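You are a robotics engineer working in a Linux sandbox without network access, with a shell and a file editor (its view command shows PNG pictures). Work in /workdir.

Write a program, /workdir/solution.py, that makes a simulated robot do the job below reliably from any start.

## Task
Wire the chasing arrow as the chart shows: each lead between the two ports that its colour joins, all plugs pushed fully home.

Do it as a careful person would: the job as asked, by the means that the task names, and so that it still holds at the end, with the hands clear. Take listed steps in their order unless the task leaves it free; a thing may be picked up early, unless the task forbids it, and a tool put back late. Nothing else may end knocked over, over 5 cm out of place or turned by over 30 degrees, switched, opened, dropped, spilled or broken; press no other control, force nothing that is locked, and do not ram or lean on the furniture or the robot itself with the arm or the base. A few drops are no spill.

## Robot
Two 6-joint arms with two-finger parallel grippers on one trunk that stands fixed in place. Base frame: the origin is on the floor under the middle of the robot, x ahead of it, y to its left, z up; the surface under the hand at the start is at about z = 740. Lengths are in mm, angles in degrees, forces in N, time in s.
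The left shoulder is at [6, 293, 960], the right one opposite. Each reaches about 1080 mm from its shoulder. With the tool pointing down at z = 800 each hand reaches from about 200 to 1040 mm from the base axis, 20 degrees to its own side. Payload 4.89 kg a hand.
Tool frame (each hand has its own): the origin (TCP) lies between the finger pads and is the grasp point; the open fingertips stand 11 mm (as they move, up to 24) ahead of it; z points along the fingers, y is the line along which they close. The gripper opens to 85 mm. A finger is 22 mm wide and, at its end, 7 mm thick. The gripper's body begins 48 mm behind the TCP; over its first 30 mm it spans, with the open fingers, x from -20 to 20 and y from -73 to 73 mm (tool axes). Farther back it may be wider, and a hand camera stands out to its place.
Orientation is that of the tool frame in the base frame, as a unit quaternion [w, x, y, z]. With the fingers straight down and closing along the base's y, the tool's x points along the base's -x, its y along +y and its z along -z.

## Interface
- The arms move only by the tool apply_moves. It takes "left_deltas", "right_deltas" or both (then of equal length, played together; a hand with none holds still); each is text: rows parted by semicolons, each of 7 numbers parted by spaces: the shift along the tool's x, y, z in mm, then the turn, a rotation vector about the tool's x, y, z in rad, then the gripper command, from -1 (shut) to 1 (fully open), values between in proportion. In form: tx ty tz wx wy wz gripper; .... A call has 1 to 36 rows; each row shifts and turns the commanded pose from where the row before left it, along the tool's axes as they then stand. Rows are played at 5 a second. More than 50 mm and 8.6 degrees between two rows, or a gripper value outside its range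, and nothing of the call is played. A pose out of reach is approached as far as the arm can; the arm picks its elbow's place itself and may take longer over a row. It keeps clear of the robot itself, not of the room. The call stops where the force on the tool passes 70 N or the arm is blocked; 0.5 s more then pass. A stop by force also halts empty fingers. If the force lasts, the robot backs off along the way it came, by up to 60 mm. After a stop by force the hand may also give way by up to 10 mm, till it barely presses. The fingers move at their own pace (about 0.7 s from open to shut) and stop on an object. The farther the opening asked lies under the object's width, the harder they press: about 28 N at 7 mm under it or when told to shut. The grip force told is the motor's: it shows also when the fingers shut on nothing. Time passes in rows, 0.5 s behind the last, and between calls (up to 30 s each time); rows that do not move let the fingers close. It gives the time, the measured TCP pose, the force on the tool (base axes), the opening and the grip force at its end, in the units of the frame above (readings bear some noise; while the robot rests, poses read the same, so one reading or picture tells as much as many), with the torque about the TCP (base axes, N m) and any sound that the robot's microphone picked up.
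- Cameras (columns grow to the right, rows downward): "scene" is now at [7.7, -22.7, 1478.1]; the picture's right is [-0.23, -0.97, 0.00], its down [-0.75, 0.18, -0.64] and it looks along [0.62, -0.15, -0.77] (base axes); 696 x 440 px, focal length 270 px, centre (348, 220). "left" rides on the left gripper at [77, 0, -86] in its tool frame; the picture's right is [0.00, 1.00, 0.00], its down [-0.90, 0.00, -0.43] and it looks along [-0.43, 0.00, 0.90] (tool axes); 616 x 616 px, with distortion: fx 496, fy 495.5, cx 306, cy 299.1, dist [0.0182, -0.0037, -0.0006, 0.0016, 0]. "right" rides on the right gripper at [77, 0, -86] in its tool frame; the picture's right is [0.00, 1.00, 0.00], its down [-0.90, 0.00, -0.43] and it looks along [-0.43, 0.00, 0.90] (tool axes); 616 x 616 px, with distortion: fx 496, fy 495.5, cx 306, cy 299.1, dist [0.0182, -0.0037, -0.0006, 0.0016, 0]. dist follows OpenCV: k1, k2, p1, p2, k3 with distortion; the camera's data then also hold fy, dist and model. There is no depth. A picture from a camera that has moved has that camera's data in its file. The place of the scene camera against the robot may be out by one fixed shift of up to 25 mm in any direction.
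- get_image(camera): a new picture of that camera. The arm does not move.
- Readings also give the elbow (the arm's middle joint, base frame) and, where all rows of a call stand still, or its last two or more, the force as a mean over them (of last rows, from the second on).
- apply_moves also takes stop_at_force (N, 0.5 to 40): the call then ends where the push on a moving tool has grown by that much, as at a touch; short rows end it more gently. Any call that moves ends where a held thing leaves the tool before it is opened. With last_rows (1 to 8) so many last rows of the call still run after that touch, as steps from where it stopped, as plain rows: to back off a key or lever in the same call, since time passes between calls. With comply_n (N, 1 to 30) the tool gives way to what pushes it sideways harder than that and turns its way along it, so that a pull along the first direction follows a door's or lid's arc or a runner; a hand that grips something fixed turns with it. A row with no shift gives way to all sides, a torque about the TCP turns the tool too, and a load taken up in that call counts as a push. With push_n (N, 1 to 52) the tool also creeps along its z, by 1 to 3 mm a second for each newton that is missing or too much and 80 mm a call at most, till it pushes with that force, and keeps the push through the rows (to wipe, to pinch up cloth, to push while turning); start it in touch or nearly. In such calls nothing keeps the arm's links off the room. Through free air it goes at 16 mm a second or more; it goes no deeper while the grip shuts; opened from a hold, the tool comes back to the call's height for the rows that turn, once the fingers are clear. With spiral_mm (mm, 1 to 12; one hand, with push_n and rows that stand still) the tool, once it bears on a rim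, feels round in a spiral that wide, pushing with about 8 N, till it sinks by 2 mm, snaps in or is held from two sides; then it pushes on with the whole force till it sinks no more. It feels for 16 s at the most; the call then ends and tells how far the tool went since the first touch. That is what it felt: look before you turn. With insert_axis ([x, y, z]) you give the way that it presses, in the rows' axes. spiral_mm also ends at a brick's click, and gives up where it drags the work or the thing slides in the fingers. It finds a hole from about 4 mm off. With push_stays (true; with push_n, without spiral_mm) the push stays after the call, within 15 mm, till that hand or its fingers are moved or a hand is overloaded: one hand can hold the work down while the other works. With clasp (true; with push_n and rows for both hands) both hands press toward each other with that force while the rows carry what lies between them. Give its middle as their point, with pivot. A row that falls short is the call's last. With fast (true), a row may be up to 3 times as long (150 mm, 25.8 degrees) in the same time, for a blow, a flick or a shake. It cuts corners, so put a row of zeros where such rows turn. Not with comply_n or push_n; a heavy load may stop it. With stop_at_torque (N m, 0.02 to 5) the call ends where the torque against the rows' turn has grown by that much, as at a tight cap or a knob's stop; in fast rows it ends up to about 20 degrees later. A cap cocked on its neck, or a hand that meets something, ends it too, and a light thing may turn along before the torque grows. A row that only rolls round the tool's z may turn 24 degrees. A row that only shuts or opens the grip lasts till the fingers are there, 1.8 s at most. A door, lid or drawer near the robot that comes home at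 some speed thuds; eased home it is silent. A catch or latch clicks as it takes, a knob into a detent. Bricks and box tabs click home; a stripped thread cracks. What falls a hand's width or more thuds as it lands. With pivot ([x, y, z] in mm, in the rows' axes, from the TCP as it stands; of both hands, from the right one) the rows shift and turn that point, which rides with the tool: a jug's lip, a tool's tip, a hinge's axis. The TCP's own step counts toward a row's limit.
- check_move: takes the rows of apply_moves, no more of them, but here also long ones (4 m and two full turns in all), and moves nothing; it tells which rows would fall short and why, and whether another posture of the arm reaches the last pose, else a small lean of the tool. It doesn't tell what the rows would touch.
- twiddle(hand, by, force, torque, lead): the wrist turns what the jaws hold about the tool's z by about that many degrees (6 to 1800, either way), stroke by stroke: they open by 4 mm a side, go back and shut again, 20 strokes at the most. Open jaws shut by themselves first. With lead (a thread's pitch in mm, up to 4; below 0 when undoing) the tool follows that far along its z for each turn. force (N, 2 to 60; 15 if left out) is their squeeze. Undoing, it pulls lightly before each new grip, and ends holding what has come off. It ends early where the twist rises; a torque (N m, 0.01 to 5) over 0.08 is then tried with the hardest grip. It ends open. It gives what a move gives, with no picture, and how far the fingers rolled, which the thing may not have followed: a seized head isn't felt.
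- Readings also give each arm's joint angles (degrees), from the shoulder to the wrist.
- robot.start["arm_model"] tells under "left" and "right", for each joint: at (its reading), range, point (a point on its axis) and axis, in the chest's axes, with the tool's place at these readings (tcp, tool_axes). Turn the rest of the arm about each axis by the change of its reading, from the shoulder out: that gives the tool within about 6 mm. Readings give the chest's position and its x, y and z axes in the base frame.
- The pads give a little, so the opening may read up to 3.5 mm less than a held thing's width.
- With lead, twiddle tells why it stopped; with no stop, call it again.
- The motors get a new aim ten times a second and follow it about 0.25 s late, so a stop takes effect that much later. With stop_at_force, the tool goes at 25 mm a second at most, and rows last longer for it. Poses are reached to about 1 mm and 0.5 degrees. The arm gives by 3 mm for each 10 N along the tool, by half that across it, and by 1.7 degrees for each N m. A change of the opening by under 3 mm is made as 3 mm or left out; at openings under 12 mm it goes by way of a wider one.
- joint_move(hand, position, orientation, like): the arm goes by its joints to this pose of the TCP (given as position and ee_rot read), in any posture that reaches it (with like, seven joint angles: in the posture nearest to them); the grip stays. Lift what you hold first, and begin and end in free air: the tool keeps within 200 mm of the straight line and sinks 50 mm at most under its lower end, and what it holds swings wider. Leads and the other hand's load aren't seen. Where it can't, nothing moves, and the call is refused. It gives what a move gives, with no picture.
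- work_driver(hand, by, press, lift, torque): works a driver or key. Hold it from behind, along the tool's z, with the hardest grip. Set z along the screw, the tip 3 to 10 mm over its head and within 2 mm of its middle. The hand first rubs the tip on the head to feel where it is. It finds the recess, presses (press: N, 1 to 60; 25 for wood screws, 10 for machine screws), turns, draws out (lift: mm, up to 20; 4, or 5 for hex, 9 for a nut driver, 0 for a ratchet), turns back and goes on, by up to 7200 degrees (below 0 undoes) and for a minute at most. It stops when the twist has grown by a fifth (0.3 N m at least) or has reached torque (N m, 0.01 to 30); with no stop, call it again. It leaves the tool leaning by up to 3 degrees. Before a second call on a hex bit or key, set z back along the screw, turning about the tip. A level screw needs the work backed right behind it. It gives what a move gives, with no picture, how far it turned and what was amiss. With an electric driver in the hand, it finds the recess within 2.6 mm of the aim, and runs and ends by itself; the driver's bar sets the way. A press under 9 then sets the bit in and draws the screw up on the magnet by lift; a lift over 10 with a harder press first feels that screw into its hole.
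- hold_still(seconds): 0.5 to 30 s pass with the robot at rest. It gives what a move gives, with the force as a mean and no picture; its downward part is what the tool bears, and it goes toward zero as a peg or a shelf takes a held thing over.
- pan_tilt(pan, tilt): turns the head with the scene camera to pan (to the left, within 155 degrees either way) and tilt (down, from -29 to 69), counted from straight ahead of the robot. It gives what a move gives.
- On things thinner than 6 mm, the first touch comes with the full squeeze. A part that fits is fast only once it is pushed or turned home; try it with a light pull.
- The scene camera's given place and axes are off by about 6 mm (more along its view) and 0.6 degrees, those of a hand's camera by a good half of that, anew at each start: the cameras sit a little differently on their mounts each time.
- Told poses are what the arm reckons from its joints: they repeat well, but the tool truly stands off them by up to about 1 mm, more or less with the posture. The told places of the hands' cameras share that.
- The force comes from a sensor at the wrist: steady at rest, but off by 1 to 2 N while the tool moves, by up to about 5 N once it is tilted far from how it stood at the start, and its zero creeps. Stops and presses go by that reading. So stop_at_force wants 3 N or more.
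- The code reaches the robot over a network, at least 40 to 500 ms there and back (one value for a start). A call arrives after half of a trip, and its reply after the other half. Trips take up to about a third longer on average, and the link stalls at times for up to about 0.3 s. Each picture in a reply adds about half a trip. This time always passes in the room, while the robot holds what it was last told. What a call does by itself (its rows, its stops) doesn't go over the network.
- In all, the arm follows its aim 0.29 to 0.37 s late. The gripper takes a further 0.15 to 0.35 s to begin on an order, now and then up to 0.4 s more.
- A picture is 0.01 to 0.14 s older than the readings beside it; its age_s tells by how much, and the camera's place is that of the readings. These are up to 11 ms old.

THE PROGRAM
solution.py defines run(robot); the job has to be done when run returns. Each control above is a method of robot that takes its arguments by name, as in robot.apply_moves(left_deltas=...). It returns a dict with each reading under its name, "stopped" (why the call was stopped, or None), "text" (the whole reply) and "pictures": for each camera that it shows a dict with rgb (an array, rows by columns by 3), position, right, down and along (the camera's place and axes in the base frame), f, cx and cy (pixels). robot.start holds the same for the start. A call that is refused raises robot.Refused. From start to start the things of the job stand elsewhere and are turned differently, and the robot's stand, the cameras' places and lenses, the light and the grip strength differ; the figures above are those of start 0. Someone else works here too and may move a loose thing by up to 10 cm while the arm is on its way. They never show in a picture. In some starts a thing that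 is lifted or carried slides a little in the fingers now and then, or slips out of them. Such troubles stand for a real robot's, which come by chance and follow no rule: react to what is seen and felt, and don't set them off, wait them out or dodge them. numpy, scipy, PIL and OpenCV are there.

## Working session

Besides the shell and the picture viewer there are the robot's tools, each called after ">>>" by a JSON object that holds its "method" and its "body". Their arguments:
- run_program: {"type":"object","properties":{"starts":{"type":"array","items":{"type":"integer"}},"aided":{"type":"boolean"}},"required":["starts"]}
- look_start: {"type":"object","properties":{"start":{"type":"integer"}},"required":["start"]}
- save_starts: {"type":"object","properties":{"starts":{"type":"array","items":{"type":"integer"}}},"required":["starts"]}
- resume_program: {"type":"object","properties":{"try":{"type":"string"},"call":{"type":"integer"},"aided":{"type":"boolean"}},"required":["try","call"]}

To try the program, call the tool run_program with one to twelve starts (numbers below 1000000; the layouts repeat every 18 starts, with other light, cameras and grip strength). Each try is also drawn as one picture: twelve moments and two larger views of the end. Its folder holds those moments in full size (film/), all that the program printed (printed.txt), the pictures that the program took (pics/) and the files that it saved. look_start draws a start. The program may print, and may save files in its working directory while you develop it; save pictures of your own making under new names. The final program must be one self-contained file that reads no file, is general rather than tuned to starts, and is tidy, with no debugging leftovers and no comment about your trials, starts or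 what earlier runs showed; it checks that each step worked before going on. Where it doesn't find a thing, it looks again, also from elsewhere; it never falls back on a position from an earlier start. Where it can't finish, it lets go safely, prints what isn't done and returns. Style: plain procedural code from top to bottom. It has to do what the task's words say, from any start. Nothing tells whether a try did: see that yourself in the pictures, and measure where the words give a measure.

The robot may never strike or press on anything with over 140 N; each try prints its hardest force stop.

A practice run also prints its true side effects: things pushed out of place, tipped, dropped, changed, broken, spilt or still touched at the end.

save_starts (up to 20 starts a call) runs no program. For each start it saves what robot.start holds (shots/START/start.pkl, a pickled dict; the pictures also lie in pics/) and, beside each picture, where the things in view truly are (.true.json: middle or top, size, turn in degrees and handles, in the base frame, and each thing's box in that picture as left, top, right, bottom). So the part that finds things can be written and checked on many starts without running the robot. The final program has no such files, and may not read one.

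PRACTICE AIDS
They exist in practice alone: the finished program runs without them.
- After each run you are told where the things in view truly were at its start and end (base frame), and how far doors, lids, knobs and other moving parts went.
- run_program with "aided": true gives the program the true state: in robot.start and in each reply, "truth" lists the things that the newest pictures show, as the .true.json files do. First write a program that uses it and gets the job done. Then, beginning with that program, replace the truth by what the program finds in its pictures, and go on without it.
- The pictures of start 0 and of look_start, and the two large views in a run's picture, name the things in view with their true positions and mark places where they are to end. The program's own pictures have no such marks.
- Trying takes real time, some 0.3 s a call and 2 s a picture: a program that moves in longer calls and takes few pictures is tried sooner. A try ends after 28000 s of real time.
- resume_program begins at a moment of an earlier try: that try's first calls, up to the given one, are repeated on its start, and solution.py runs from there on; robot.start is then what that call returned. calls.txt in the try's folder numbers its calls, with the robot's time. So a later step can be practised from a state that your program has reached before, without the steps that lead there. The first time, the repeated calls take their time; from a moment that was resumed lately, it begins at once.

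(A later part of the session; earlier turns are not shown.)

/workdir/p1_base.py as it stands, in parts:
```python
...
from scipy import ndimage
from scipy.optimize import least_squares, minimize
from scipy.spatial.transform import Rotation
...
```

```bash
cd /workdir && sed -n 460,800p solution.py
```

```text
    at = beside("OUT", -150, -40, 460) if hand == "left" else beside("C", -150, 10, 460)
    if np.linalg.norm(at - arms[hand]["at"]) > 10:
        travel(robot, hand, at, bench["yaw"], -12, OPEN, rest=1)
        adopt_measured(hand)


def to_lookouts(robot):
    for hand in sorted(HANDS, key=lambda hand: arms[hand]["at"][2]):
        lookout(robot, hand)


def begin(robot):
    for state in (bench, seated, latest):
        state.clear()
    latest.update(robot.start)
    bench.update(ports={}, z=BENCH_Z, yaw=0.0)
    for hand in HANDS:
        base = latest["chest position"] + np.array(latest["arm_model"][hand]["point"][0]) @ latest["chest axes"]
        arms[hand] = {"yaw": 0.0, "gap": OPEN, "base": base, "mount": np.zeros(6)}
        adopt_measured(hand)


# ---------------------------------------------------------------- leads and plugs

def bench_pixels(view):
    """One where the picture shows the bench or loose things, zero where it shows fixtures or seated plugs."""
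    if "bench" not in view:
        height, width = view["rgb"].shape[:2]
        pixels = np.dstack(np.meshgrid(np.arange(0.5, width, 2), np.arange(0.5, height, 2)))
        row_axes = np.array([heading(bench["yaw"]), heading(bench["yaw"] + 90), UP]).T
        rays = (on_level(view, pixels, bench["z"]) - view["at"]) @ row_axes + 1e-9
        free = np.ones(len(rays), np.float32)
        for port, *sides in fixed_blocks():
            corners = np.reshape(sides, (3, 2)).T + [[-2, -2, -1], [2, 2, 1]]
            hits = (corners - (view["at"] - beside(port, 0, 0, 0)) @ row_axes)[:, None] / rays
            free *= hits.max(0).min(1) < np.maximum(hits.min(0).max(1), 0)
        view["bench"] = cv2.resize(free.reshape(pixels.shape[:2]), (width, height))
    return view["bench"]


def colour_shares(view):
    """For each colour, how much each pixel looks like it, from 0 to 1."""
    if "shares" not in view:
        image = cv2.GaussianBlur(view["rgb"].astype(np.float32), (0, 0), 0.8) + 8
        tint = np.log(image[..., [0, 2]] / image[..., [1]])
        tint -= np.median(tint[:330].reshape(-1, 2), axis=0)
        light = image.mean(2)
        size = int(np.clip(16000 / (view["at"][2] - bench["z"]), 25, 121))
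        around = cv2.morphologyEx(cv2.blur(light, (5, 5)), cv2.MORPH_CLOSE, np.ones((size, size), np.uint8))
        darkness = np.log(np.maximum(around, 0.8 * np.median(light[:330])) / light)
        shares = {}
        for colour, (a, b) in TINTS.items():
            strength = np.hypot(a, b)
            share = (tint[..., 0] * a + tint[..., 1] * b) / strength ** 2
            off = np.abs(tint[..., 0] * b - tint[..., 1] * a) / strength
            share = share * (off < 0.06 + 0.35 * strength * share)
            if colour == "black":
                share = np.minimum(share * (share < 2) * np.interp(size, [35, 70], [2, 1]), darkness / 0.55)
            shares[colour] = np.clip((share - 0.25) / 0.3, 0, 1).astype(np.float32)
        coloured = np.max([shares[colour] for colour in COLOURS if colour != "black"], axis=0)
        shares["black"] *= 1 - cv2.dilate(coloured, np.ones((3, 3), np.uint8))
        view["shares"] = shares
    return view["shares"]


def in_sight(view, points):
    """Which points are in the picture, and neither behind the fingers nor behind something fixed."""
    tcp, axes = view["tool"]
    eye, rays = (view["at"] - tcp) @ axes, (points - view["at"]) @ axes
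    inward = np.maximum(-rays[..., 0], 1e-6)
    tip = FINGERTIP - 13 * (view["gap"] / OPEN) ** 2
    behind = eye[2] + rays[..., 2] * (eye[0] - 14) / inward < tip + 2
    between = np.abs(eye[1] + rays[..., 1] * (eye[0] + 14) / inward) < view["gap"] / 2 - 3
    return (between | ~behind) & (sample(view, bench_pixels(view), points) > 0.99)


def plug_outline(points, eye, centre, yaw):
    """How far points level with a plug's middle lie outside its outline, cord included, as seen from eye."""
    along, across = (points - centre) @ heading(yaw), (points - centre) @ heading(yaw + 90)
    slope = (centre - eye) / (eye[2] - centre[2])
    a, b = HALF_WIDTH * slope @ heading(yaw), HALF_WIDTH * slope @ heading(yaw + 90)
    corners = (np.abs(along * b - across * a) - HALF_LENGTH * abs(b) - HALF_WIDTH * abs(a)) / (np.hypot(a, b) + 1e-6)
    body = np.maximum(np.maximum(np.abs(along) - HALF_LENGTH - abs(a), np.abs(across) - HALF_WIDTH - abs(b)), corners)
    radius = np.interp(-along, [HALF_LENGTH, HALF_LENGTH + CONE_LENGTH], [3.8, 2.1]) * np.hypot(1, b / HALF_WIDTH)
    return np.minimum(body, np.maximum(np.abs(across) - radius, along))


def patch_around(centre, yaw, back, front, side, pitch):
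    """A level grid of points around a centre, and how far along and across the yaw each lies."""
    along, across = np.meshgrid(np.arange(-back, front + 0.01, pitch), np.arange(-side, side + 0.01, pitch),
                                indexing="ij")
    return centre + along[..., None] * heading(yaw) + across[..., None] * heading(yaw + 90), along, across


def evidence(view, colour, points):
    """The colour's share at the points, and that of the other leads."""
    shares = {name: sample(view, share, points) for name, share in colour_shares(view).items()}
    return shares.pop(colour), np.max(list(shares.values()), axis=0)


def fit_outline(view, points, own, weight, centre, yaw):
    """Shift and turn a plug's outline onto the points of its colour: its middle, its yaw and how well it fits."""
    def outline(x):
        return np.clip(0.5 - plug_outline(points, view["at"], centre + [x[0], x[1], 0], yaw + x[2]) / 2, 0, 1)

    x = least_squares(lambda x: (weight * (outline(x) - own)).ravel(), np.zeros(3), max_nfev=15).x
    model = outline(x)
    misses = weight * (model - own) ** 2 * np.where(model > own, 1.5, 0.5)  # other cords may lie beside it
    return centre + [x[0], x[1], 0], wrap(yaw + x[2]), 1 - misses.sum() / max((weight * model).sum(), 1)


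def fit_plug(view, colour, centre, yaw):
    """Fit a plug lying on the bench to the picture, beginning at the given place."""
    for _ in range(2):
        points, along, across = patch_around(centre, yaw, 38, 32, 14, 1.0)
        own, other = evidence(view, colour, points)
        clear = in_sight(view, points)
        pin = (along > HALF_LENGTH + 3) & (along < HALF_LENGTH + PIN_LENGTH + 2) & (np.abs(across) < 4)
        weight = clear * (1 - other) * ~pin
        centre, yaw, match = fit_outline(view, points, own, weight, centre, yaw)
    body = (np.abs(along) < HALF_LENGTH - 3) & (np.abs(across) <= HALF_WIDTH)
    match *= min(1, (weight * own)[body].mean() / 0.5) * (clear[body].mean() > 0.8)
    covered = other[body & (np.abs(across) < HALF_WIDTH - 2)].mean() > 0.05
    return {"colour": colour, "at": centre, "yaw": yaw, "match": match, "covered": covered,
            "range": np.linalg.norm(centre - view["at"])}


def map_points(height):
    return beside("IN", 0, 0, height) + (MAP_AHEAD[:, None, None] * heading(bench["yaw"])
                                         + MAP_LEFT[None, :, None] * heading(bench["yaw"] + 90))


def plugs_in(view, colours):
    """The loose plugs of these colours that a view shows."""
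    points = map_points(HALF_WIDTH)
    free = in_sight(view, points)
    plugs = []
    for colour in colours:
        own, other = evidence(view, colour, points)
        hidden = np.minimum(other, cv2.dilate(own, np.ones((7, 7), np.uint8)))  # a cord may lie over the plug
        solid = cv2.GaussianBlur(np.maximum(own, 0.8 * hidden) * free, (0, 0), 4)
        for _ in range(8):
            row, col = np.unravel_index(solid.argmax(), solid.shape)
            if solid[row, col] < 0.62:
                break
            around = patch_around(points[row, col], 0, 20, 20, 20, 2.0)[0]
            own, other = evidence(view, colour, around)
            yaw = max(range(-180, 180, 15), key=lambda yaw: (
                (own + 0.4 * other - 0.5) * (plug_outline(around, view["at"], points[row, col], yaw) < 0)).sum())
            plug = max((fit_plug(view, colour, points[row, col], yaw + turn) for turn in (0, 180)),
                       key=lambda plug: plug["match"])
            cv2.circle(solid, (int(col), int(row)), 12, 0, -1)
            if plug["match"] > 0.6:
                plugs.append(plug)
                solid[np.linalg.norm(points - plug["at"], axis=2) < 23] = 0
    return plugs


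def best_plugs(plugs, wanted):
    """Of the sightings, the best for each plug, and no more of a colour than are wanted."""
    chosen = []
    for plug in sorted(plugs, key=lambda plug: plug["range"] / 5000 - plug["match"]):
        same = [other for other in chosen if other["colour"] == plug["colour"]]
        if len(same) < wanted[plug["colour"]] and all(np.linalg.norm(other["at"] - plug["at"]) > 14 for other in same):
            chosen.append(plug)
    return chosen


def lead_map(views):
    """For each colour, where it lies on the bench, each place taken from the nearest view of it."""
    points = map_points(3)
    cover = {colour: np.zeros(points.shape[:2], np.float32) for colour in COLOURS}
    nearest = np.full(points.shape[:2], np.inf)
    for view in views:
        distance = np.linalg.norm(points - view["at"], axis=2)
        better = in_sight(view, points) & (distance < nearest)
        nearest[better] = distance[better]
        for colour, share in colour_shares(view).items():
            cover[colour][better] = sample(view, share, points)[better]
    return cover


def on_map(layer, points):
    ahead, left = from_port("IN", points)
    return ndimage.map_coordinates(layer, [ahead - MAP_AHEAD[0], left - MAP_LEFT[0]], order=1)


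def trace_cord(cover, plug):
    """Follow the cord from the plug: its distance from the plug's middle, place and direction, every 5 mm."""
    others = np.max([cover[colour] for colour in COLOURS if colour != plug["colour"]], axis=0)
    likely = cv2.GaussianBlur(np.maximum(cover[plug["colour"]], 0.4 * others), (0, 0), 1.2)
    point, yaw, cord = plug["at"] - 25 * heading(plug["yaw"]), plug["yaw"], []
    for distance in range(30, 400, 5):
        turns = yaw + np.arange(-60, 61, 3.0)
        probes = point - np.array([[reach * heading(turn) for reach in (5, 8, 12, 16)] for turn in turns])
        scores = on_map(likely, probes).mean(1) - 0.002 * np.abs(turns - yaw)
        if scores.max() < 0.2:
            break
        yaw = turns[scores.argmax()]
        point = point - 5 * heading(yaw)
        cord.append((distance, point, wrap(yaw)))
    return cord


def middle_near(points, centre, radius):
    return points[np.linalg.norm(points - centre, axis=1) < radius].mean(0)


def hidden_plugs(cover, chart):
    """For leads that are home at one end only, a guess at the other plug: the farthest place where the cord ends."""
    plugs = []
    for colour, ports in chart.items():
        home = [bench["ports"][port] for port in ports if port in seated]
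        pieces, _ = ndimage.label(cover[colour] > 0.5)
        cord = map_points(HALF_WIDTH)[(pieces > 0) & (np.bincount(pieces.ravel())[pieces] > 120)]
        ends = [point for point in cord[::5] if np.linalg.norm(middle_near(cord, point, 25) - point) > 9]
        if len(home) == 1 and ends:
            end = max(ends, key=lambda end: np.linalg.norm(end - home[0]))
            at = middle_near(cord, end, 25)
            x, y, _ = at - middle_near(cord, end, 45)
            plugs.append({"colour": colour, "at": at, "yaw": np.degrees(np.arctan2(y, x)), "covered": True})
    return plugs


def close_evidence(view, colour, points):
    """As evidence, for a plug seen before a box or between the fingers, where black is told by contrast."""
    own, other = evidence(view, colour, points)
    if colour == "black":
        dark = -np.log(sample(view, grey(view), points) + 8)
        low, high = np.percentile(dark, [15, 85])
        own = np.clip((dark - low) / max(high - low, 0.4) * 3 - 1, 0, 1)
        return own, other
    return own, other * (other > sample(view, colour_shares(view)["black"], points))


def gap_at_port(view, port, colour):
    """How far the plug in a port stands off its box, or None if no plug of that colour is in it."""
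    home = bench["ports"][port] - HALF_LENGTH * heading(bench["yaw"])
    points, _, _ = patch_around(home, bench["yaw"], 34, 20, 10, 0.5)
    own, other = close_evidence(view, colour, points)
    centre, yaw, match = fit_outline(view, points, own, 1 - other, home - 2 * heading(bench["yaw"]), bench["yaw"])
    ahead, left = from_port(port, centre)
    gap = -ahead - HALF_LENGTH
    return gap if match > 0.75 and -2.5 < gap < 11 and abs(left) < 4 and abs(yaw - bench["yaw"]) < 12 else None


def shift_along(view, colour, centre, yaw, start, end, side, hole_weight=1.0):
    """How far ahead of centre the plug seems to lie, going by its outline between start and end."""
    points, _, across = patch_around(centre, yaw, -start, end, side, 0.4)
    own, _ = close_evidence(view, colour, points)
    shifts = np.arange(-12, 12.01, 0.25)
    outlines = [plug_outline(points, view["at"], centre + shift * heading(yaw), yaw) for shift in shifts]
    lacking = (np.clip(0.5 - np.array(outlines), 0, 1) - own) * (np.abs(across) > 2)
    misses = lacking ** 2 * np.where(lacking > 0, hole_weight, 1)
    return shifts[misses.sum((1, 2)).argmin()]


# ---------------------------------------------------------------- choosing a hold

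def in_the_way(cover, colour, points, across, own_width):
    """Which points are taken by a lead, leaving out the colour's own strip in the middle."""
    shares = [on_map(cover[name], points) * ((name != colour) | (np.abs(across) > own_width)) for name in COLOURS]
    return np.max(shares, axis=0) > 0.5


def clear_of_cords(scene, point, yaw, gap, own_width):
    points, _, across = patch_around(point, yaw, 14, 14, gap / 2 + 9, 1.0)
    return in_the_way(scene["cover"], scene["colour"], points, across, own_width).sum() < 6


def clear_of_plugs(scene, point, yaw, gap):
    """No other loose plug lies where the fingers go down."""
    for plug in scene["others"]:
        offsets = patch_around(plug["at"], plug["yaw"], 22, 22, HALF_WIDTH, 2.0)[0] - point
        if ((np.abs(offsets @ heading(yaw)) < 13) & (np.abs(offsets @ heading(yaw + 90)) < gap / 2 + 15)).any():
            return False
    return True


def on_a_plug(scene, point):
    return any(abs((point - plug["at"]) @ heading(plug["yaw"])) < HALF_LENGTH + 5
               and abs((point - plug["at"]) @ heading(plug["yaw"] + 90)) < HALF_WIDTH + 3 for plug in scene["others"])


def within_turn(yaw, limit):
    """The yaw, or the opposite one if it lies beyond the limit; the fingers close alike in both."""
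    return wrap(yaw) if abs(wrap(yaw)) <= limit else wrap(yaw + 180)


def new_hold(use, point, yaw, height, gap, widths=None, distance=0):
    """Where and how the fingers go down to push, draw or rake; distance is that from the plug, along its cord."""
    return {"use": use, "point": point, "yaw": yaw, "tilt": 0.0 if use == "draw" else LEAN, "height": height,
            "gap": gap, "widths": widths, "distance": distance}


def plug_holds(scene, plug, cord):
    """Holds on the plug itself; over cords that lie beside it, the fingers stay higher."""
    holds, yaw = [], within_turn(plug["yaw"], MAX_YAW)
    for ahead in () if plug["covered"] else (-GRIP_BACK, 6, 15):
        point = plug["at"] + ahead * heading(plug["yaw"])
        if clear_of_plugs(scene, point, yaw, PLUG_GAP):
            free = all(clear_of_cords(scene, centre, yaw, PLUG_GAP, 10) for centre in (point, plug["at"]))
            tilted = scene["wary"] and any(on_a_plug(scene, place) for distance, place, _ in cord if distance < 80)
            if ahead < 0 and free and not tilted and abs(plug["yaw"]) <= MAX_YAW:
                holds.append(new_hold("push", point, yaw, 2.2, PLUG_GAP, ON_PLUG))
            holds.append(new_hold("draw", point, yaw, 1.2 if free else 5.5, PLUG_GAP, ON_PLUG))
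    return holds


def cord_holds(scene, cord):
    """Pinches on the cord, where nothing else lies beside it."""
    holds, last = [], 20
    for distance, point, direction in cord:
        yaw = within_turn(direction, 100)
        if (distance >= last + 25 and on_map(scene["cover"][scene["colour"]], point[None])[0] > 0.4
                and clear_of_cords(scene, point, yaw, CORD_GAP, 7) and clear_of_plugs(scene, point, yaw, CORD_GAP)
                and hand_fits(tips_at(point, 0), yaw, 0, CORD_GAP)):
            holds.append(new_hold("draw", point, yaw, -1.5, CORD_GAP, ON_CORD, distance))
            last = distance
    return holds


def rake_holds(plug, cord, nearest, farthest):
    """Where the shut fingers go down behind the plug or its cord, at these distances from the boxes' fronts."""
    holds = []
    for distance, point, _ in [(0, plug["at"], plug["yaw"])] + cord:
        ahead = from_port("IN", point)[0]
        if distance in (0, 45, 80, 120) and nearest <= -ahead < farthest:
            behind = point + min(24, -17 - ahead) * heading(bench["yaw"])
            holds.append(new_hold("rake", behind, bench["yaw"], -1.5, SHUT, distance=distance))
    return holds


def find_holds(hand, scene, plug):
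    """The ways to get at a plug, the best first; the wide pinches take along whatever lies beside its cord."""
    cord = trace_cord(scene["cover"], plug)
    pinches = cord_holds(scene, cord)
    holds = plug_holds(scene, plug, cord) + [hold for hold in pinches if hold["distance"] <= 120]
    pin = plug["at"] + (HALF_LENGTH + 13) * heading(plug["yaw"])
    if clear_of_plugs(scene, pin, plug["yaw"], 0):
        holds.append(new_hold("draw", pin, within_turn(plug["yaw"], MAX_YAW), 1.2, CORD_GAP, ON_PIN))
```

```bash
cd /workdir && sed -n 800,1160p solution.py
```

```text
        holds.append(new_hold("draw", pin, within_turn(plug["yaw"], MAX_YAW), 1.2, CORD_GAP, ON_PIN))
    holds += rake_holds(plug, cord, 33, 62) + [hold for hold in pinches if hold["distance"] > 120][:3]
    holds += [new_hold("draw", point, within_turn(direction, 100), -1.5, 34.0, ON_ANYTHING, distance)
              for distance, point, direction in cord if distance in (60, 100, 140, 180)]
    holds += rake_holds(plug, cord, -20, 33)  # no room behind it: the fingers stand on it
    return [hold for hold in holds if spare_reach(hand, hold["point"]) > 0
            and hand_fits(tips_at(hold["point"], hold["height"]), hold["yaw"], hold["tilt"], hold["gap"])]


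def clear_spot(hand, scene, plug, turn=0):
    """A place near the plug where it can lie, turned by so much, with room around it and its cord trailing easily."""
    points, yaw = map_points(HALF_WIDTH)[::2, ::2], plug["yaw"] + turn
    across = (points - plug["at"]) @ heading(plug["yaw"] + 90)
    room = 2 * ndimage.distance_transform_edt(~in_the_way(scene["cover"], scene["colour"], points, across, 25))
    behind = ndimage.shift(room, 20 * heading(yaw - bench["yaw"])[:2], order=0, mode="nearest")
    onward = heading(plug["yaw"] + 0.75 * turn)
    offsets = points - plug["at"] - abs(turn) * onward  # a cord takes about a millimetre of way for a degree of turn
    score = np.minimum(room, 42) + 0.5 * np.minimum(behind, 16) - 0.12 * np.linalg.norm(offsets, axis=2)
    score -= 0.3 * np.maximum(-offsets @ onward, 0)  # going backward would kink the cord
    for other in scene["others"]:
        score -= 0.4 * np.maximum(45 - np.linalg.norm(points - 50 * heading(yaw) - other["at"], axis=2), 0)
    for place in scene["tried"][-4:]:
        score -= np.maximum(45 - np.linalg.norm(points - place, axis=2), 0)
    if scene["mate"] in seated:
        mate = bench["ports"][scene["mate"]]
        slack = max(np.linalg.norm(bench["ports"][scene["port"]] - mate), np.linalg.norm(plug["at"] - mate),
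                    0.8 * scene["span"])
        score -= 0.4 * np.maximum(np.linalg.norm(points - mate, axis=2) - slack, 0)
    ahead, left = from_port("IN", points)
    score[(ahead > -80) | (ahead < -340) | (left < MAP_LEFT[0] + 130) | (left > MAP_LEFT[-1] - 70)] = -np.inf
    score[np.minimum(spare_reach(hand, points), spare_reach(bench["hands"][scene["port"]], points)) < 35] = -np.inf
    return points[np.unravel_index(score.argmax(), score.shape)]


# ---------------------------------------------------------------- handling

def holding(hand, widths):
    return widths[0] < latest[hand + "_finger_gap"] < widths[1]


def tip_height(hand):
    return measured(hand)[0][2] - FINGERTIP - bench["z"]


def lower(robot, hand, height):
    """Go down till the fingertips are at this height or touch something, and stay just off it."""
    arm = arms[hand]
    free = move(robot, hand, tips_at(arm["at"], height), step=5, stop_at_force=4)
    if not free or height < 0:
        move(robot, hand, arm["at"] + (measured(hand)[0][2] - arm["at"][2] + 0.5) * UP)


def let_go(robot, hand, gap):
    """Open the fingers a little and go straight up."""
    move(robot, hand, gap=gap, rest=1)
    move(robot, hand, tips_at(arms[hand]["at"], max(85, tip_height(hand))), step=20, rest=1)


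def reach_down(robot, hand, hold):
    """Bring the fingers down to a hold. True if nothing stopped them on the way."""
    move(robot, hand, gap=hold["gap"])
    if travel(robot, hand, tips_at(hold["point"], 80), hold["yaw"], hold["tilt"], hold["gap"]):
        lower(robot, hand, hold["height"])
    return tip_height(hand) < max(hold["height"], 0) + 2.8


def take(robot, hand, hold):
    """Shut the fingers on a plug or its cord. True if they have it."""
    if reach_down(robot, hand, hold):
        move(robot, hand, gap=SHUT, rest=2)
        if holding(hand, hold["widths"]):
            return True
    let_go(robot, hand, hold["gap"])
    return False


def rake(robot, hand, hold):
    """Drag the shut fingers back from the boxes; where they stand on the lead, they bear on it lightly."""
    arm = arms[hand]
    if not reach_down(robot, hand, hold) and tip_height(hand) < 2 * HALF_WIDTH + 4:
        move(robot, hand, arm["at"] - 1.5 * UP)
    if tip_height(hand) < 2 * HALF_WIDTH + 4:
        back = from_port("IN", arm["at"])[0] + 75
        move(robot, hand, arm["at"] - back * heading(bench["yaw"]), step=5, stop_at_force=6)
    let_go(robot, hand, SHUT)


def carry(robot, hand, point, yaw, height):
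    """Lift, draw back from the boxes and go over to a point. False if the cord caught or the hold was lost."""
    make_room(robot, hand, point)
    move(robot, hand, arms[hand]["at"] + 2 * UP)  # off whatever the fingers bear on, lest its relief count as a catch
    start = tips_at(arms[hand]["at"], height)
    back = start - max(from_port("IN", start)[0] + 55, 0) * heading(bench["yaw"])
    legs = [start, back] if np.linalg.norm(back - start) > 1 else [start]
    arrived = (all(move(robot, hand, at, stop_at_force=5) for at in legs)
               and move(robot, hand, tips_at(point, height), yaw, stop_at_force=5))
    if not arrived:  # the tug may have loosened plugs that were home, so the last round is to push them all again
        seated.update(dict.fromkeys(seated, -np.inf))
    return arrived


def set_down(robot, hand, height, gap):
    if holding(hand, ON_ANYTHING):
        lower(robot, hand, height)
    let_go(robot, hand, gap)


def draw_clear(robot, hand, scene, plug, hold):
    """Bring a plug that cannot be taken for pushing in to a free place, turned so that it can."""
    arm = arms[hand]
    turn = -np.sign(plug["yaw"]) * 70 * (abs(plug["yaw"]) > MAX_YAW and hold["distance"] <= 70)
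    if hold["distance"] and plug["covered"]:
        away = heading(arm["yaw"]) * np.sign((hold["point"] - plug["at"]) @ heading(arm["yaw"]))
        if hand_fits(arm["at"] + 40 * away, arm["yaw"], 0, CORD_GAP):
            move(robot, hand, tips_at(arm["at"] + 40 * away, 8), stop_at_force=5)
    spot = clear_spot(hand, scene, plug, turn)
    if hold["distance"] > 70:
        shift = (spot - plug["at"]) * (0.5 + hold["distance"] / 100)
        target = hold["point"] + shift * min(1, 130 / max(np.linalg.norm(shift), 1))
    else:
        target = spot + Rotation.from_euler("z", turn, degrees=True).apply(hold["point"] - plug["at"])
    target = target - max(from_port("IN", target)[0] + 65, 0) * heading(bench["yaw"])
    carry(robot, hand, target, arm["yaw"] + turn, 40)
    set_down(robot, hand, max(hold["height"], 0) + 1, hold["gap"])


def put_aside(robot, hand, scene):
    """Lay the held plug down where it can be taken anew, pointing away from the lead's other end."""
    if holding(hand, ON_PLUG):
        yaw = bench["yaw"] + (60 if PORTS.index(scene["port"]) < PORTS.index(scene["mate"]) else -60)
        carry(robot, hand, clear_spot(hand, scene, {"at": arms[hand]["at"], "yaw": yaw}), yaw, 45)
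    set_down(robot, hand, 3, PLUG_GAP)


def sits_well(robot, hand, colour, drop):
    """Whether the held plug's front and back are seen where they belong, so that it is level and has not slid."""
    view, yaw = snap(robot, hand), arms[hand]["yaw"]
    centre = view["tool"][0] + GRIP_BACK * heading(yaw) - drop * UP
    front = shift_along(view, colour, centre, yaw, 6, 30, 4, 0.3)  # shade between the fingers may hide the colour
    back = shift_along(view, colour, centre, yaw, -30, -4, 5) - 1  # the cone's root is wider than its outline
    return max(abs(front), abs(back)) < 4 and abs(front - back) < 2.4


def press(robot, hand, seat):
    """Push straight on, harder step by step, till the plug snaps in with the TCP at about seat and goes no farther."""
    arm, forward = arms[hand], heading(bench["yaw"])
    latest["heard"], unloaded = None, latest[hand + "_force"] @ forward
    for beyond in (-5, 3, 4.5, 6, 7.5, 9, 10.5):
        advance = (seat - arm["at"]) @ forward + beyond
        if advance > 0:
            limit = 13 if beyond < 0 else 26
            free = move(robot, hand, arm["at"] + advance * forward, step=1, rest=1, stop_at_force=limit)
            if not free or unloaded - latest[hand + "_force"] @ forward > (19 if latest["heard"] else 26):
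                break
    home = "snap" in str(latest["heard"]) or (measured(hand)[0] - seat) @ forward > -0.8
    move(robot, hand, measured(hand)[0] + 0.4 * forward)
    return home and holding(hand, ON_PLUG)


def insert(robot, hand, seat):
    """Push the held plug home; where the pin misses the port, feel round for it. Else draw back."""
    forward = heading(bench["yaw"])
    before = seat - (PIN_LENGTH + 5) * forward
    if press(robot, hand, seat):
        return True
    if move(robot, hand, before, step=3) and holding(hand, ON_PLUG):
        latest.update(robot.apply_moves(**{hand + "_deltas": as_text([[0.0] * 6 + [-1.0]] * 3)}, push_n=10, spiral_mm=6,
                                        insert_axis=(arms[hand]["axes"].T @ forward).tolist()))
        adopt_measured(hand)
        if press(robot, hand, seat):
            return True
        move(robot, hand, before, step=3)
    return False


def plug_in(robot, hand, scene):
    """Carry the held plug to its port and push it home, or else set it down again."""
    arm, port, forward = arms[hand], scene["port"], heading(bench["yaw"])
    rise = max(latest[hand + "_finger_gap"] / 2, HALF_WIDTH)  # a plug that lies on an edge is as high as it is wide
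    drop = tip_height(hand) + FINGERTIP - rise  # of the plug's middle below the TCP
    seat = bench["ports"][port] - (HALF_LENGTH + GRIP_BACK) * forward + drop * UP
    before = seat - (PIN_LENGTH + 5) * forward
    if (carry(robot, hand, beside(port, -55, 0, 0), bench["yaw"], 45) and holding(hand, ON_PLUG)
            and (not scene["wary"] or sits_well(robot, hand, scene["colour"], drop))
            and move(robot, hand, [before[0], before[1], arm["at"][2]], stop_at_force=5)
            and move(robot, hand, before, stop_at_force=5, rest=1) and insert(robot, hand, seat)):
        let_go(robot, hand, PLUG_GAP)
    else:
        put_aside(robot, hand, scene)


def look_at_port(robot, port, colour):
    at = tips_at(beside(port, -HALF_LENGTH - GRIP_BACK, 0, 0), 85)
    return gap_at_port(go_to_look(robot, bench["hands"][port], at, bench["yaw"], LEAN, PLUG_GAP), port, colour)


def check_port(robot, scene):
    """Note whether the port holds its plug fully; one that stands off the box is pushed again, or else taken out."""
    port, forward = scene["port"], heading(bench["yaw"])
    hand, limit, pushed = bench["hands"][port], seated.pop(port, 0.7) + 0.5, False
    for _ in range(4):
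        gap = look_at_port(robot, port, scene["colour"])
        if gap is None:
            return
        if gap < limit:
            seated[port] = gap
            return
        point = beside(port, -gap - HALF_LENGTH - GRIP_BACK, 0, 0)
        if take(robot, hand, new_hold("push", point, bench["yaw"], PORT_HEIGHT - HALF_WIDTH + 2, PLUG_GAP, ON_PLUG)):
            if gap < 2.5 and not pushed:
                press(robot, hand, arms[hand]["at"] + gap * forward)
                let_go(robot, hand, PLUG_GAP)
                limit, pushed = 1.6, True
            else:
                move(robot, hand, arms[hand]["at"] - (PIN_LENGTH + 8) * forward, step=3)
                put_aside(robot, hand, scene)


def check_ports(robot, scenes, views):
    cover = lead_map(views)
    for scene in scenes:
        check_port(robot, dict(scene, cover=cover, others=[]))


# ---------------------------------------------------------------- the job

def survey(robot, wanted):
    """Overlook the bench; where plugs are missing, look from other places too."""
    colours = [colour for colour in COLOURS if wanted[colour]]
    to_lookouts(robot)
    views = [snap(robot, hand) for hand in HANDS]
    sightings = [plug for view in views for plug in plugs_in(view, colours)]
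    for port, ahead, left, height in (("1", -90, 0, 260), ("B", -90, 0, 260), ("D", -70, -110, 260), ("OUT", -70, 0, 260),
                                      ("IN", -270, 0, 380), ("C", -270, 0, 380)):
        if len(best_plugs(sightings, wanted)) == sum(wanted.values()):
            break
        views.append(go_to_look(robot, bench["hands"][port], beside(port, ahead, left, height), bench["yaw"], -5))
        sightings += plugs_in(views[-1], colours)
    to_lookouts(robot)
    return views, best_plugs(sightings, wanted)


def look_closely(robot, hand, plug):
    """A picture from over the plug, or as near as the boxes allow, and the plug as it shows there (or None)."""
    at, yaw = tips_at(plug["at"] - GRIP_BACK * heading(plug["yaw"]), 85), within_turn(plug["yaw"], MAX_YAW)
    while not hand_fits(at - 5 * UP, yaw, 0, OPEN):
        at = at - 10 * heading(bench["yaw"])
    view = go_to_look(robot, hand, at, yaw, 0)
    seen = [other for other in plugs_in(view, [plug["colour"]]) if np.linalg.norm(other["at"] - plug["at"]) < 20]
    return view, max(seen, key=lambda other: other["match"], default=None)


def port_for(plug, pair, ports):
    """The free port of the lead's two that this plug is to go to; pair holds the lead's loose plugs."""
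    free = [port for port in ports if port not in seated]
    if len(pair) == 2:
        return free[0] if plug is max(pair, key=lambda other: other["at"][1]) else free[1]
    return min(free, key=lambda port: np.linalg.norm(bench["ports"][port] - plug["at"]))


def setbacks(scene, plug):
    """How often two attempts have left the plug lying where it is."""
    return sum(np.linalg.norm(place - plug["at"]) < 15 for place in scene["tried"]) // 2


def handle_plug(robot, scene, views, plug):
    """One attempt at a plug: bring it into its port, or else to a place from which it can be."""
    hand, choice = bench["hands"][scene["port"]], setbacks(scene, plug)
    if spare_reach(hand, plug["at"]) < min(8, spare_reach(other_hand(hand), plug["at"])):
        hand = other_hand(hand)
    scene["tried"].append(plug["at"])
    view, seen = look_closely(robot, hand, plug)
    if not (seen or plug["covered"] or choice):
        return
    plug = seen or dict(plug, covered=True)  # one that stays unseen is drawn out by its cord
    scene["cover"] = lead_map(views + [view])
    scene["wary"] = len(scene["tried"]) % 5 > 0  # every fifth attempt, a plug that looks tilted is left to the touch
    holds = find_holds(hand, scene, plug)
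    if not holds:
        return
    hold = holds[choice % len(holds)]
    if hold["use"] == "rake":
        rake(robot, hand, hold)
    elif take(robot, hand, hold):
        if hold["use"] == "push" and hand == bench["hands"][scene["port"]]:
            plug_in(robot, hand, scene)
            check_port(robot, scene)
        else:
            draw_clear(robot, hand, scene, plug, hold)


def next_plug(plugs, chart, scenes):
    """The plug nearest to the boxes, before other cords come to lie over it; the stubborn later and the power last."""
    for plug in plugs:
        pair = [other for other in plugs if other["colour"] == plug["colour"]]
        plug["scene"] = scene = scenes[port_for(plug, pair, chart[plug["colour"]])]
        scene["span"] = max(scene["span"], np.linalg.norm(pair[0]["at"] - pair[-1]["at"]))
        scene["others"] = [other for other in plugs if other is not plug]
    return max(plugs, key=lambda plug: from_port("IN", plug["at"])[0] - 60 * setbacks(plug["scene"], plug)
               - 1000 * (plug["colour"] == "black"))


def wire(robot, chart):
    """Plug by plug, looking anew before each, till a last round finds them all home."""
    # For each port: its lead, the widest that this was seen to span, the places at which its plug was tried for,
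    # and later what lies around that plug.
    scenes = {port: {"port": port, "mate": mate, "colour": colour, "span": 0.0, "tried": []}
              for colour, ports in chart.items() for port, mate in (ports, ports[::-1])}
    empty_looks = 0
    for _ in range(90):
        wanted = {colour: sum(port not in seated for port in ports) for colour, ports in chart.items()}
        views, plugs = survey(robot, wanted)
        if not plugs:
            empty_looks += 1
            check_ports(robot, [scenes[port] for port in PORTS if port not in seated], views)
            plugs = hidden_plugs(lead_map(views), chart)
        if plugs:
            plug = next_plug(plugs, chart, scenes)
            handle_plug(robot, plug["scene"], views, plug)
        if len(seated) == len(PORTS):
            check_ports(robot, [scenes[port] for port in PORTS], views)
        if len(seated) == len(PORTS):
            return
        if empty_looks == 12:
            raise Unfinished("no loose plug is to be seen")
    raise Unfinished("too many attempts failed")


def withdraw(robot):
    """Put down whatever is held and take both hands away from the work."""
    for hand in HANDS:
        adopt_measured(hand)
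        if arms[hand]["gap"] == SHUT:
            set_down(robot, hand, 3, PLUG_GAP)
    if "hands" in bench:
        to_lookouts(robot)


def run(robot):
    begin(robot)
    try:
        find_ports(robot)
        share_ports()
        calibrate(robot, "right")
        lookout(robot, "right")
        calibrate(robot, "left")
        set_row()
        wire(robot, read_chart(robot))
        print("All ten plugs are home, as the chart shows.")
    except (Unfinished, robot.Refused) as reason:
        print(f"Stopped: {reason}. Not wired:", ", ".join(port for port in PORTS if port not in seated))
    withdraw(robot)
```

View /workdir/runs/038_start180011/film.png

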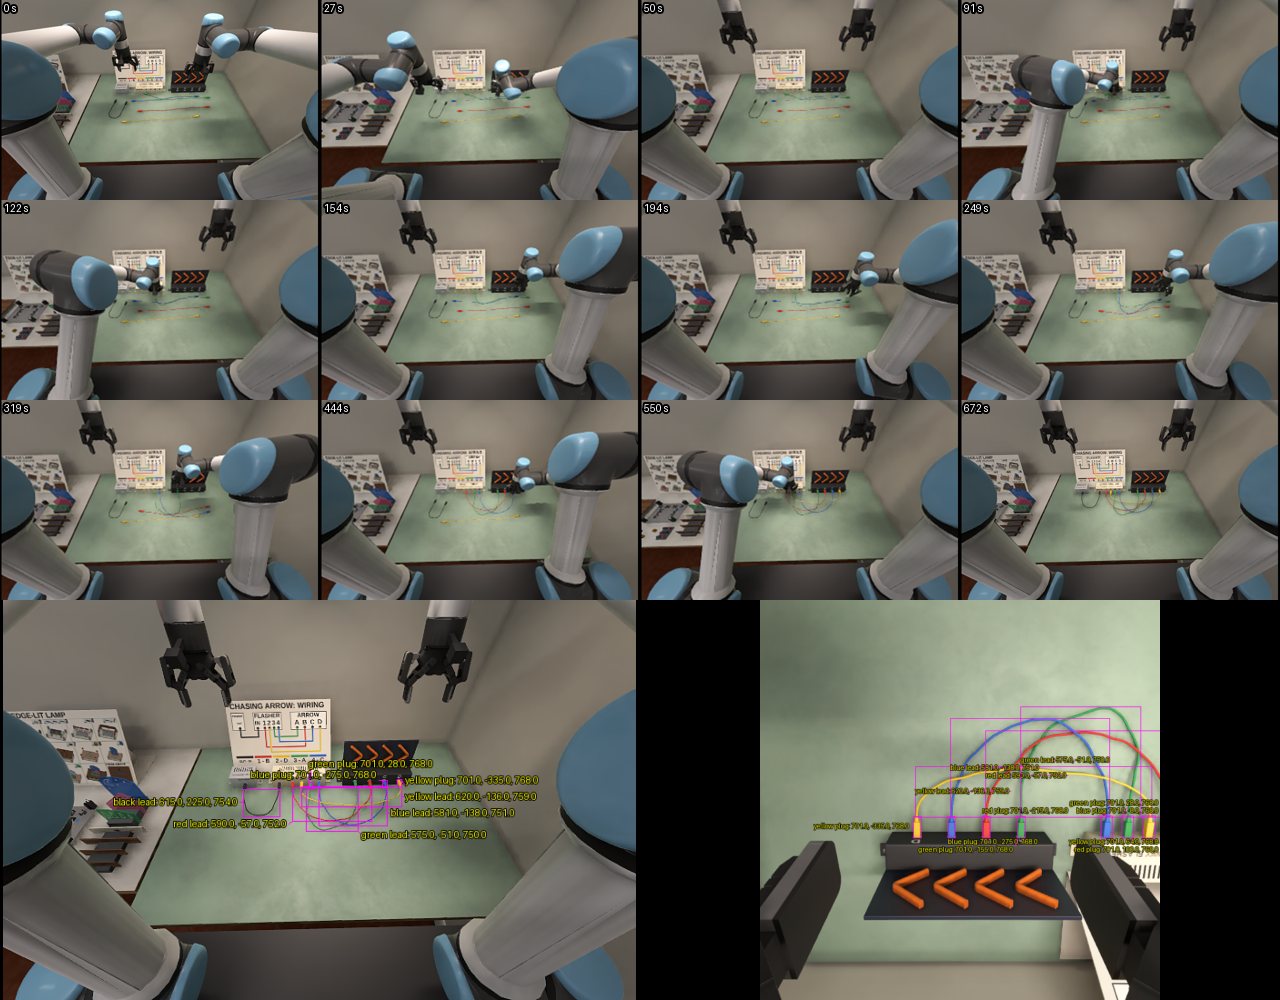

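```bash
cd /workdir && sed -i 's/^from scipy.optimize import least_squares, minimize$/from scipy.optimize import least_squares/' p1_base.py && cat p1_base.py p2_see.py p3_do.py > solution.py && cp solution.py bak/final_v3.py && diff bak/final_v2.py solution.py; python3 -c "import ast;ast.parse(open('solution.py').read());import solution;print('ok')"; grep -n -E "open\(|truth|pickle|imwrite|\.save" solution.py; awk 'length>120{print FILENAME": "FNR": "length}' solution.py
```

```text
10c10
< from scipy.optimize import least_squares, minimize
---
> from scipy.optimize import least_squares
ok
solution.py: 1032: 122
```

```bash
cd /workdir && python3 - <<'EOF'
p='p3_do.py'
s=open(p).read()
old='''    for port, ahead, left, height in (("1", -90, 0, 260), ("B", -90, 0, 260), ("D", -70, -110, 260), ("OUT", -70, 0, 260),
                                      ("IN", -270, 0, 380), ("C", -270, 0, 380)):
'''
new='''    for port, ahead, left, height in (("1", -90, 0, 260), ("B", -90, 0, 260), ("D", -70, -110, 260),
                                      ("OUT", -70, 0, 260), ("IN", -270, 0, 380), ("C", -270, 0, 380)):
'''
assert old in s
open(p,'w').write(s.replace(old,new))
EOF
cat p1_base.py p2_see.py p3_do.py > solution.py && cp solution.py bak/final_v3.py && diff bak/final_v2.py solution.py; python3 -c "import solution;print('ok')"; awk 'length>120' solution.py
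```

```text
10c10
< from scipy.optimize import least_squares, minimize
---
> from scipy.optimize import least_squares
1032,1033c1032,1033
<     for port, ahead, left, height in (("1", -90, 0, 260), ("B", -90, 0, 260), ("D", -70, -110, 260), ("OUT", -70, 0, 260),
<                                       ("IN", -270, 0, 380), ("C", -270, 0, 380)):
---
>     for port, ahead, left, height in (("1", -90, 0, 260), ("B", -90, 0, 260), ("D", -70, -110, 260),
>                                       ("OUT", -70, 0, 260), ("IN", -270, 0, 380), ("C", -270, 0, 380)):
ok
```

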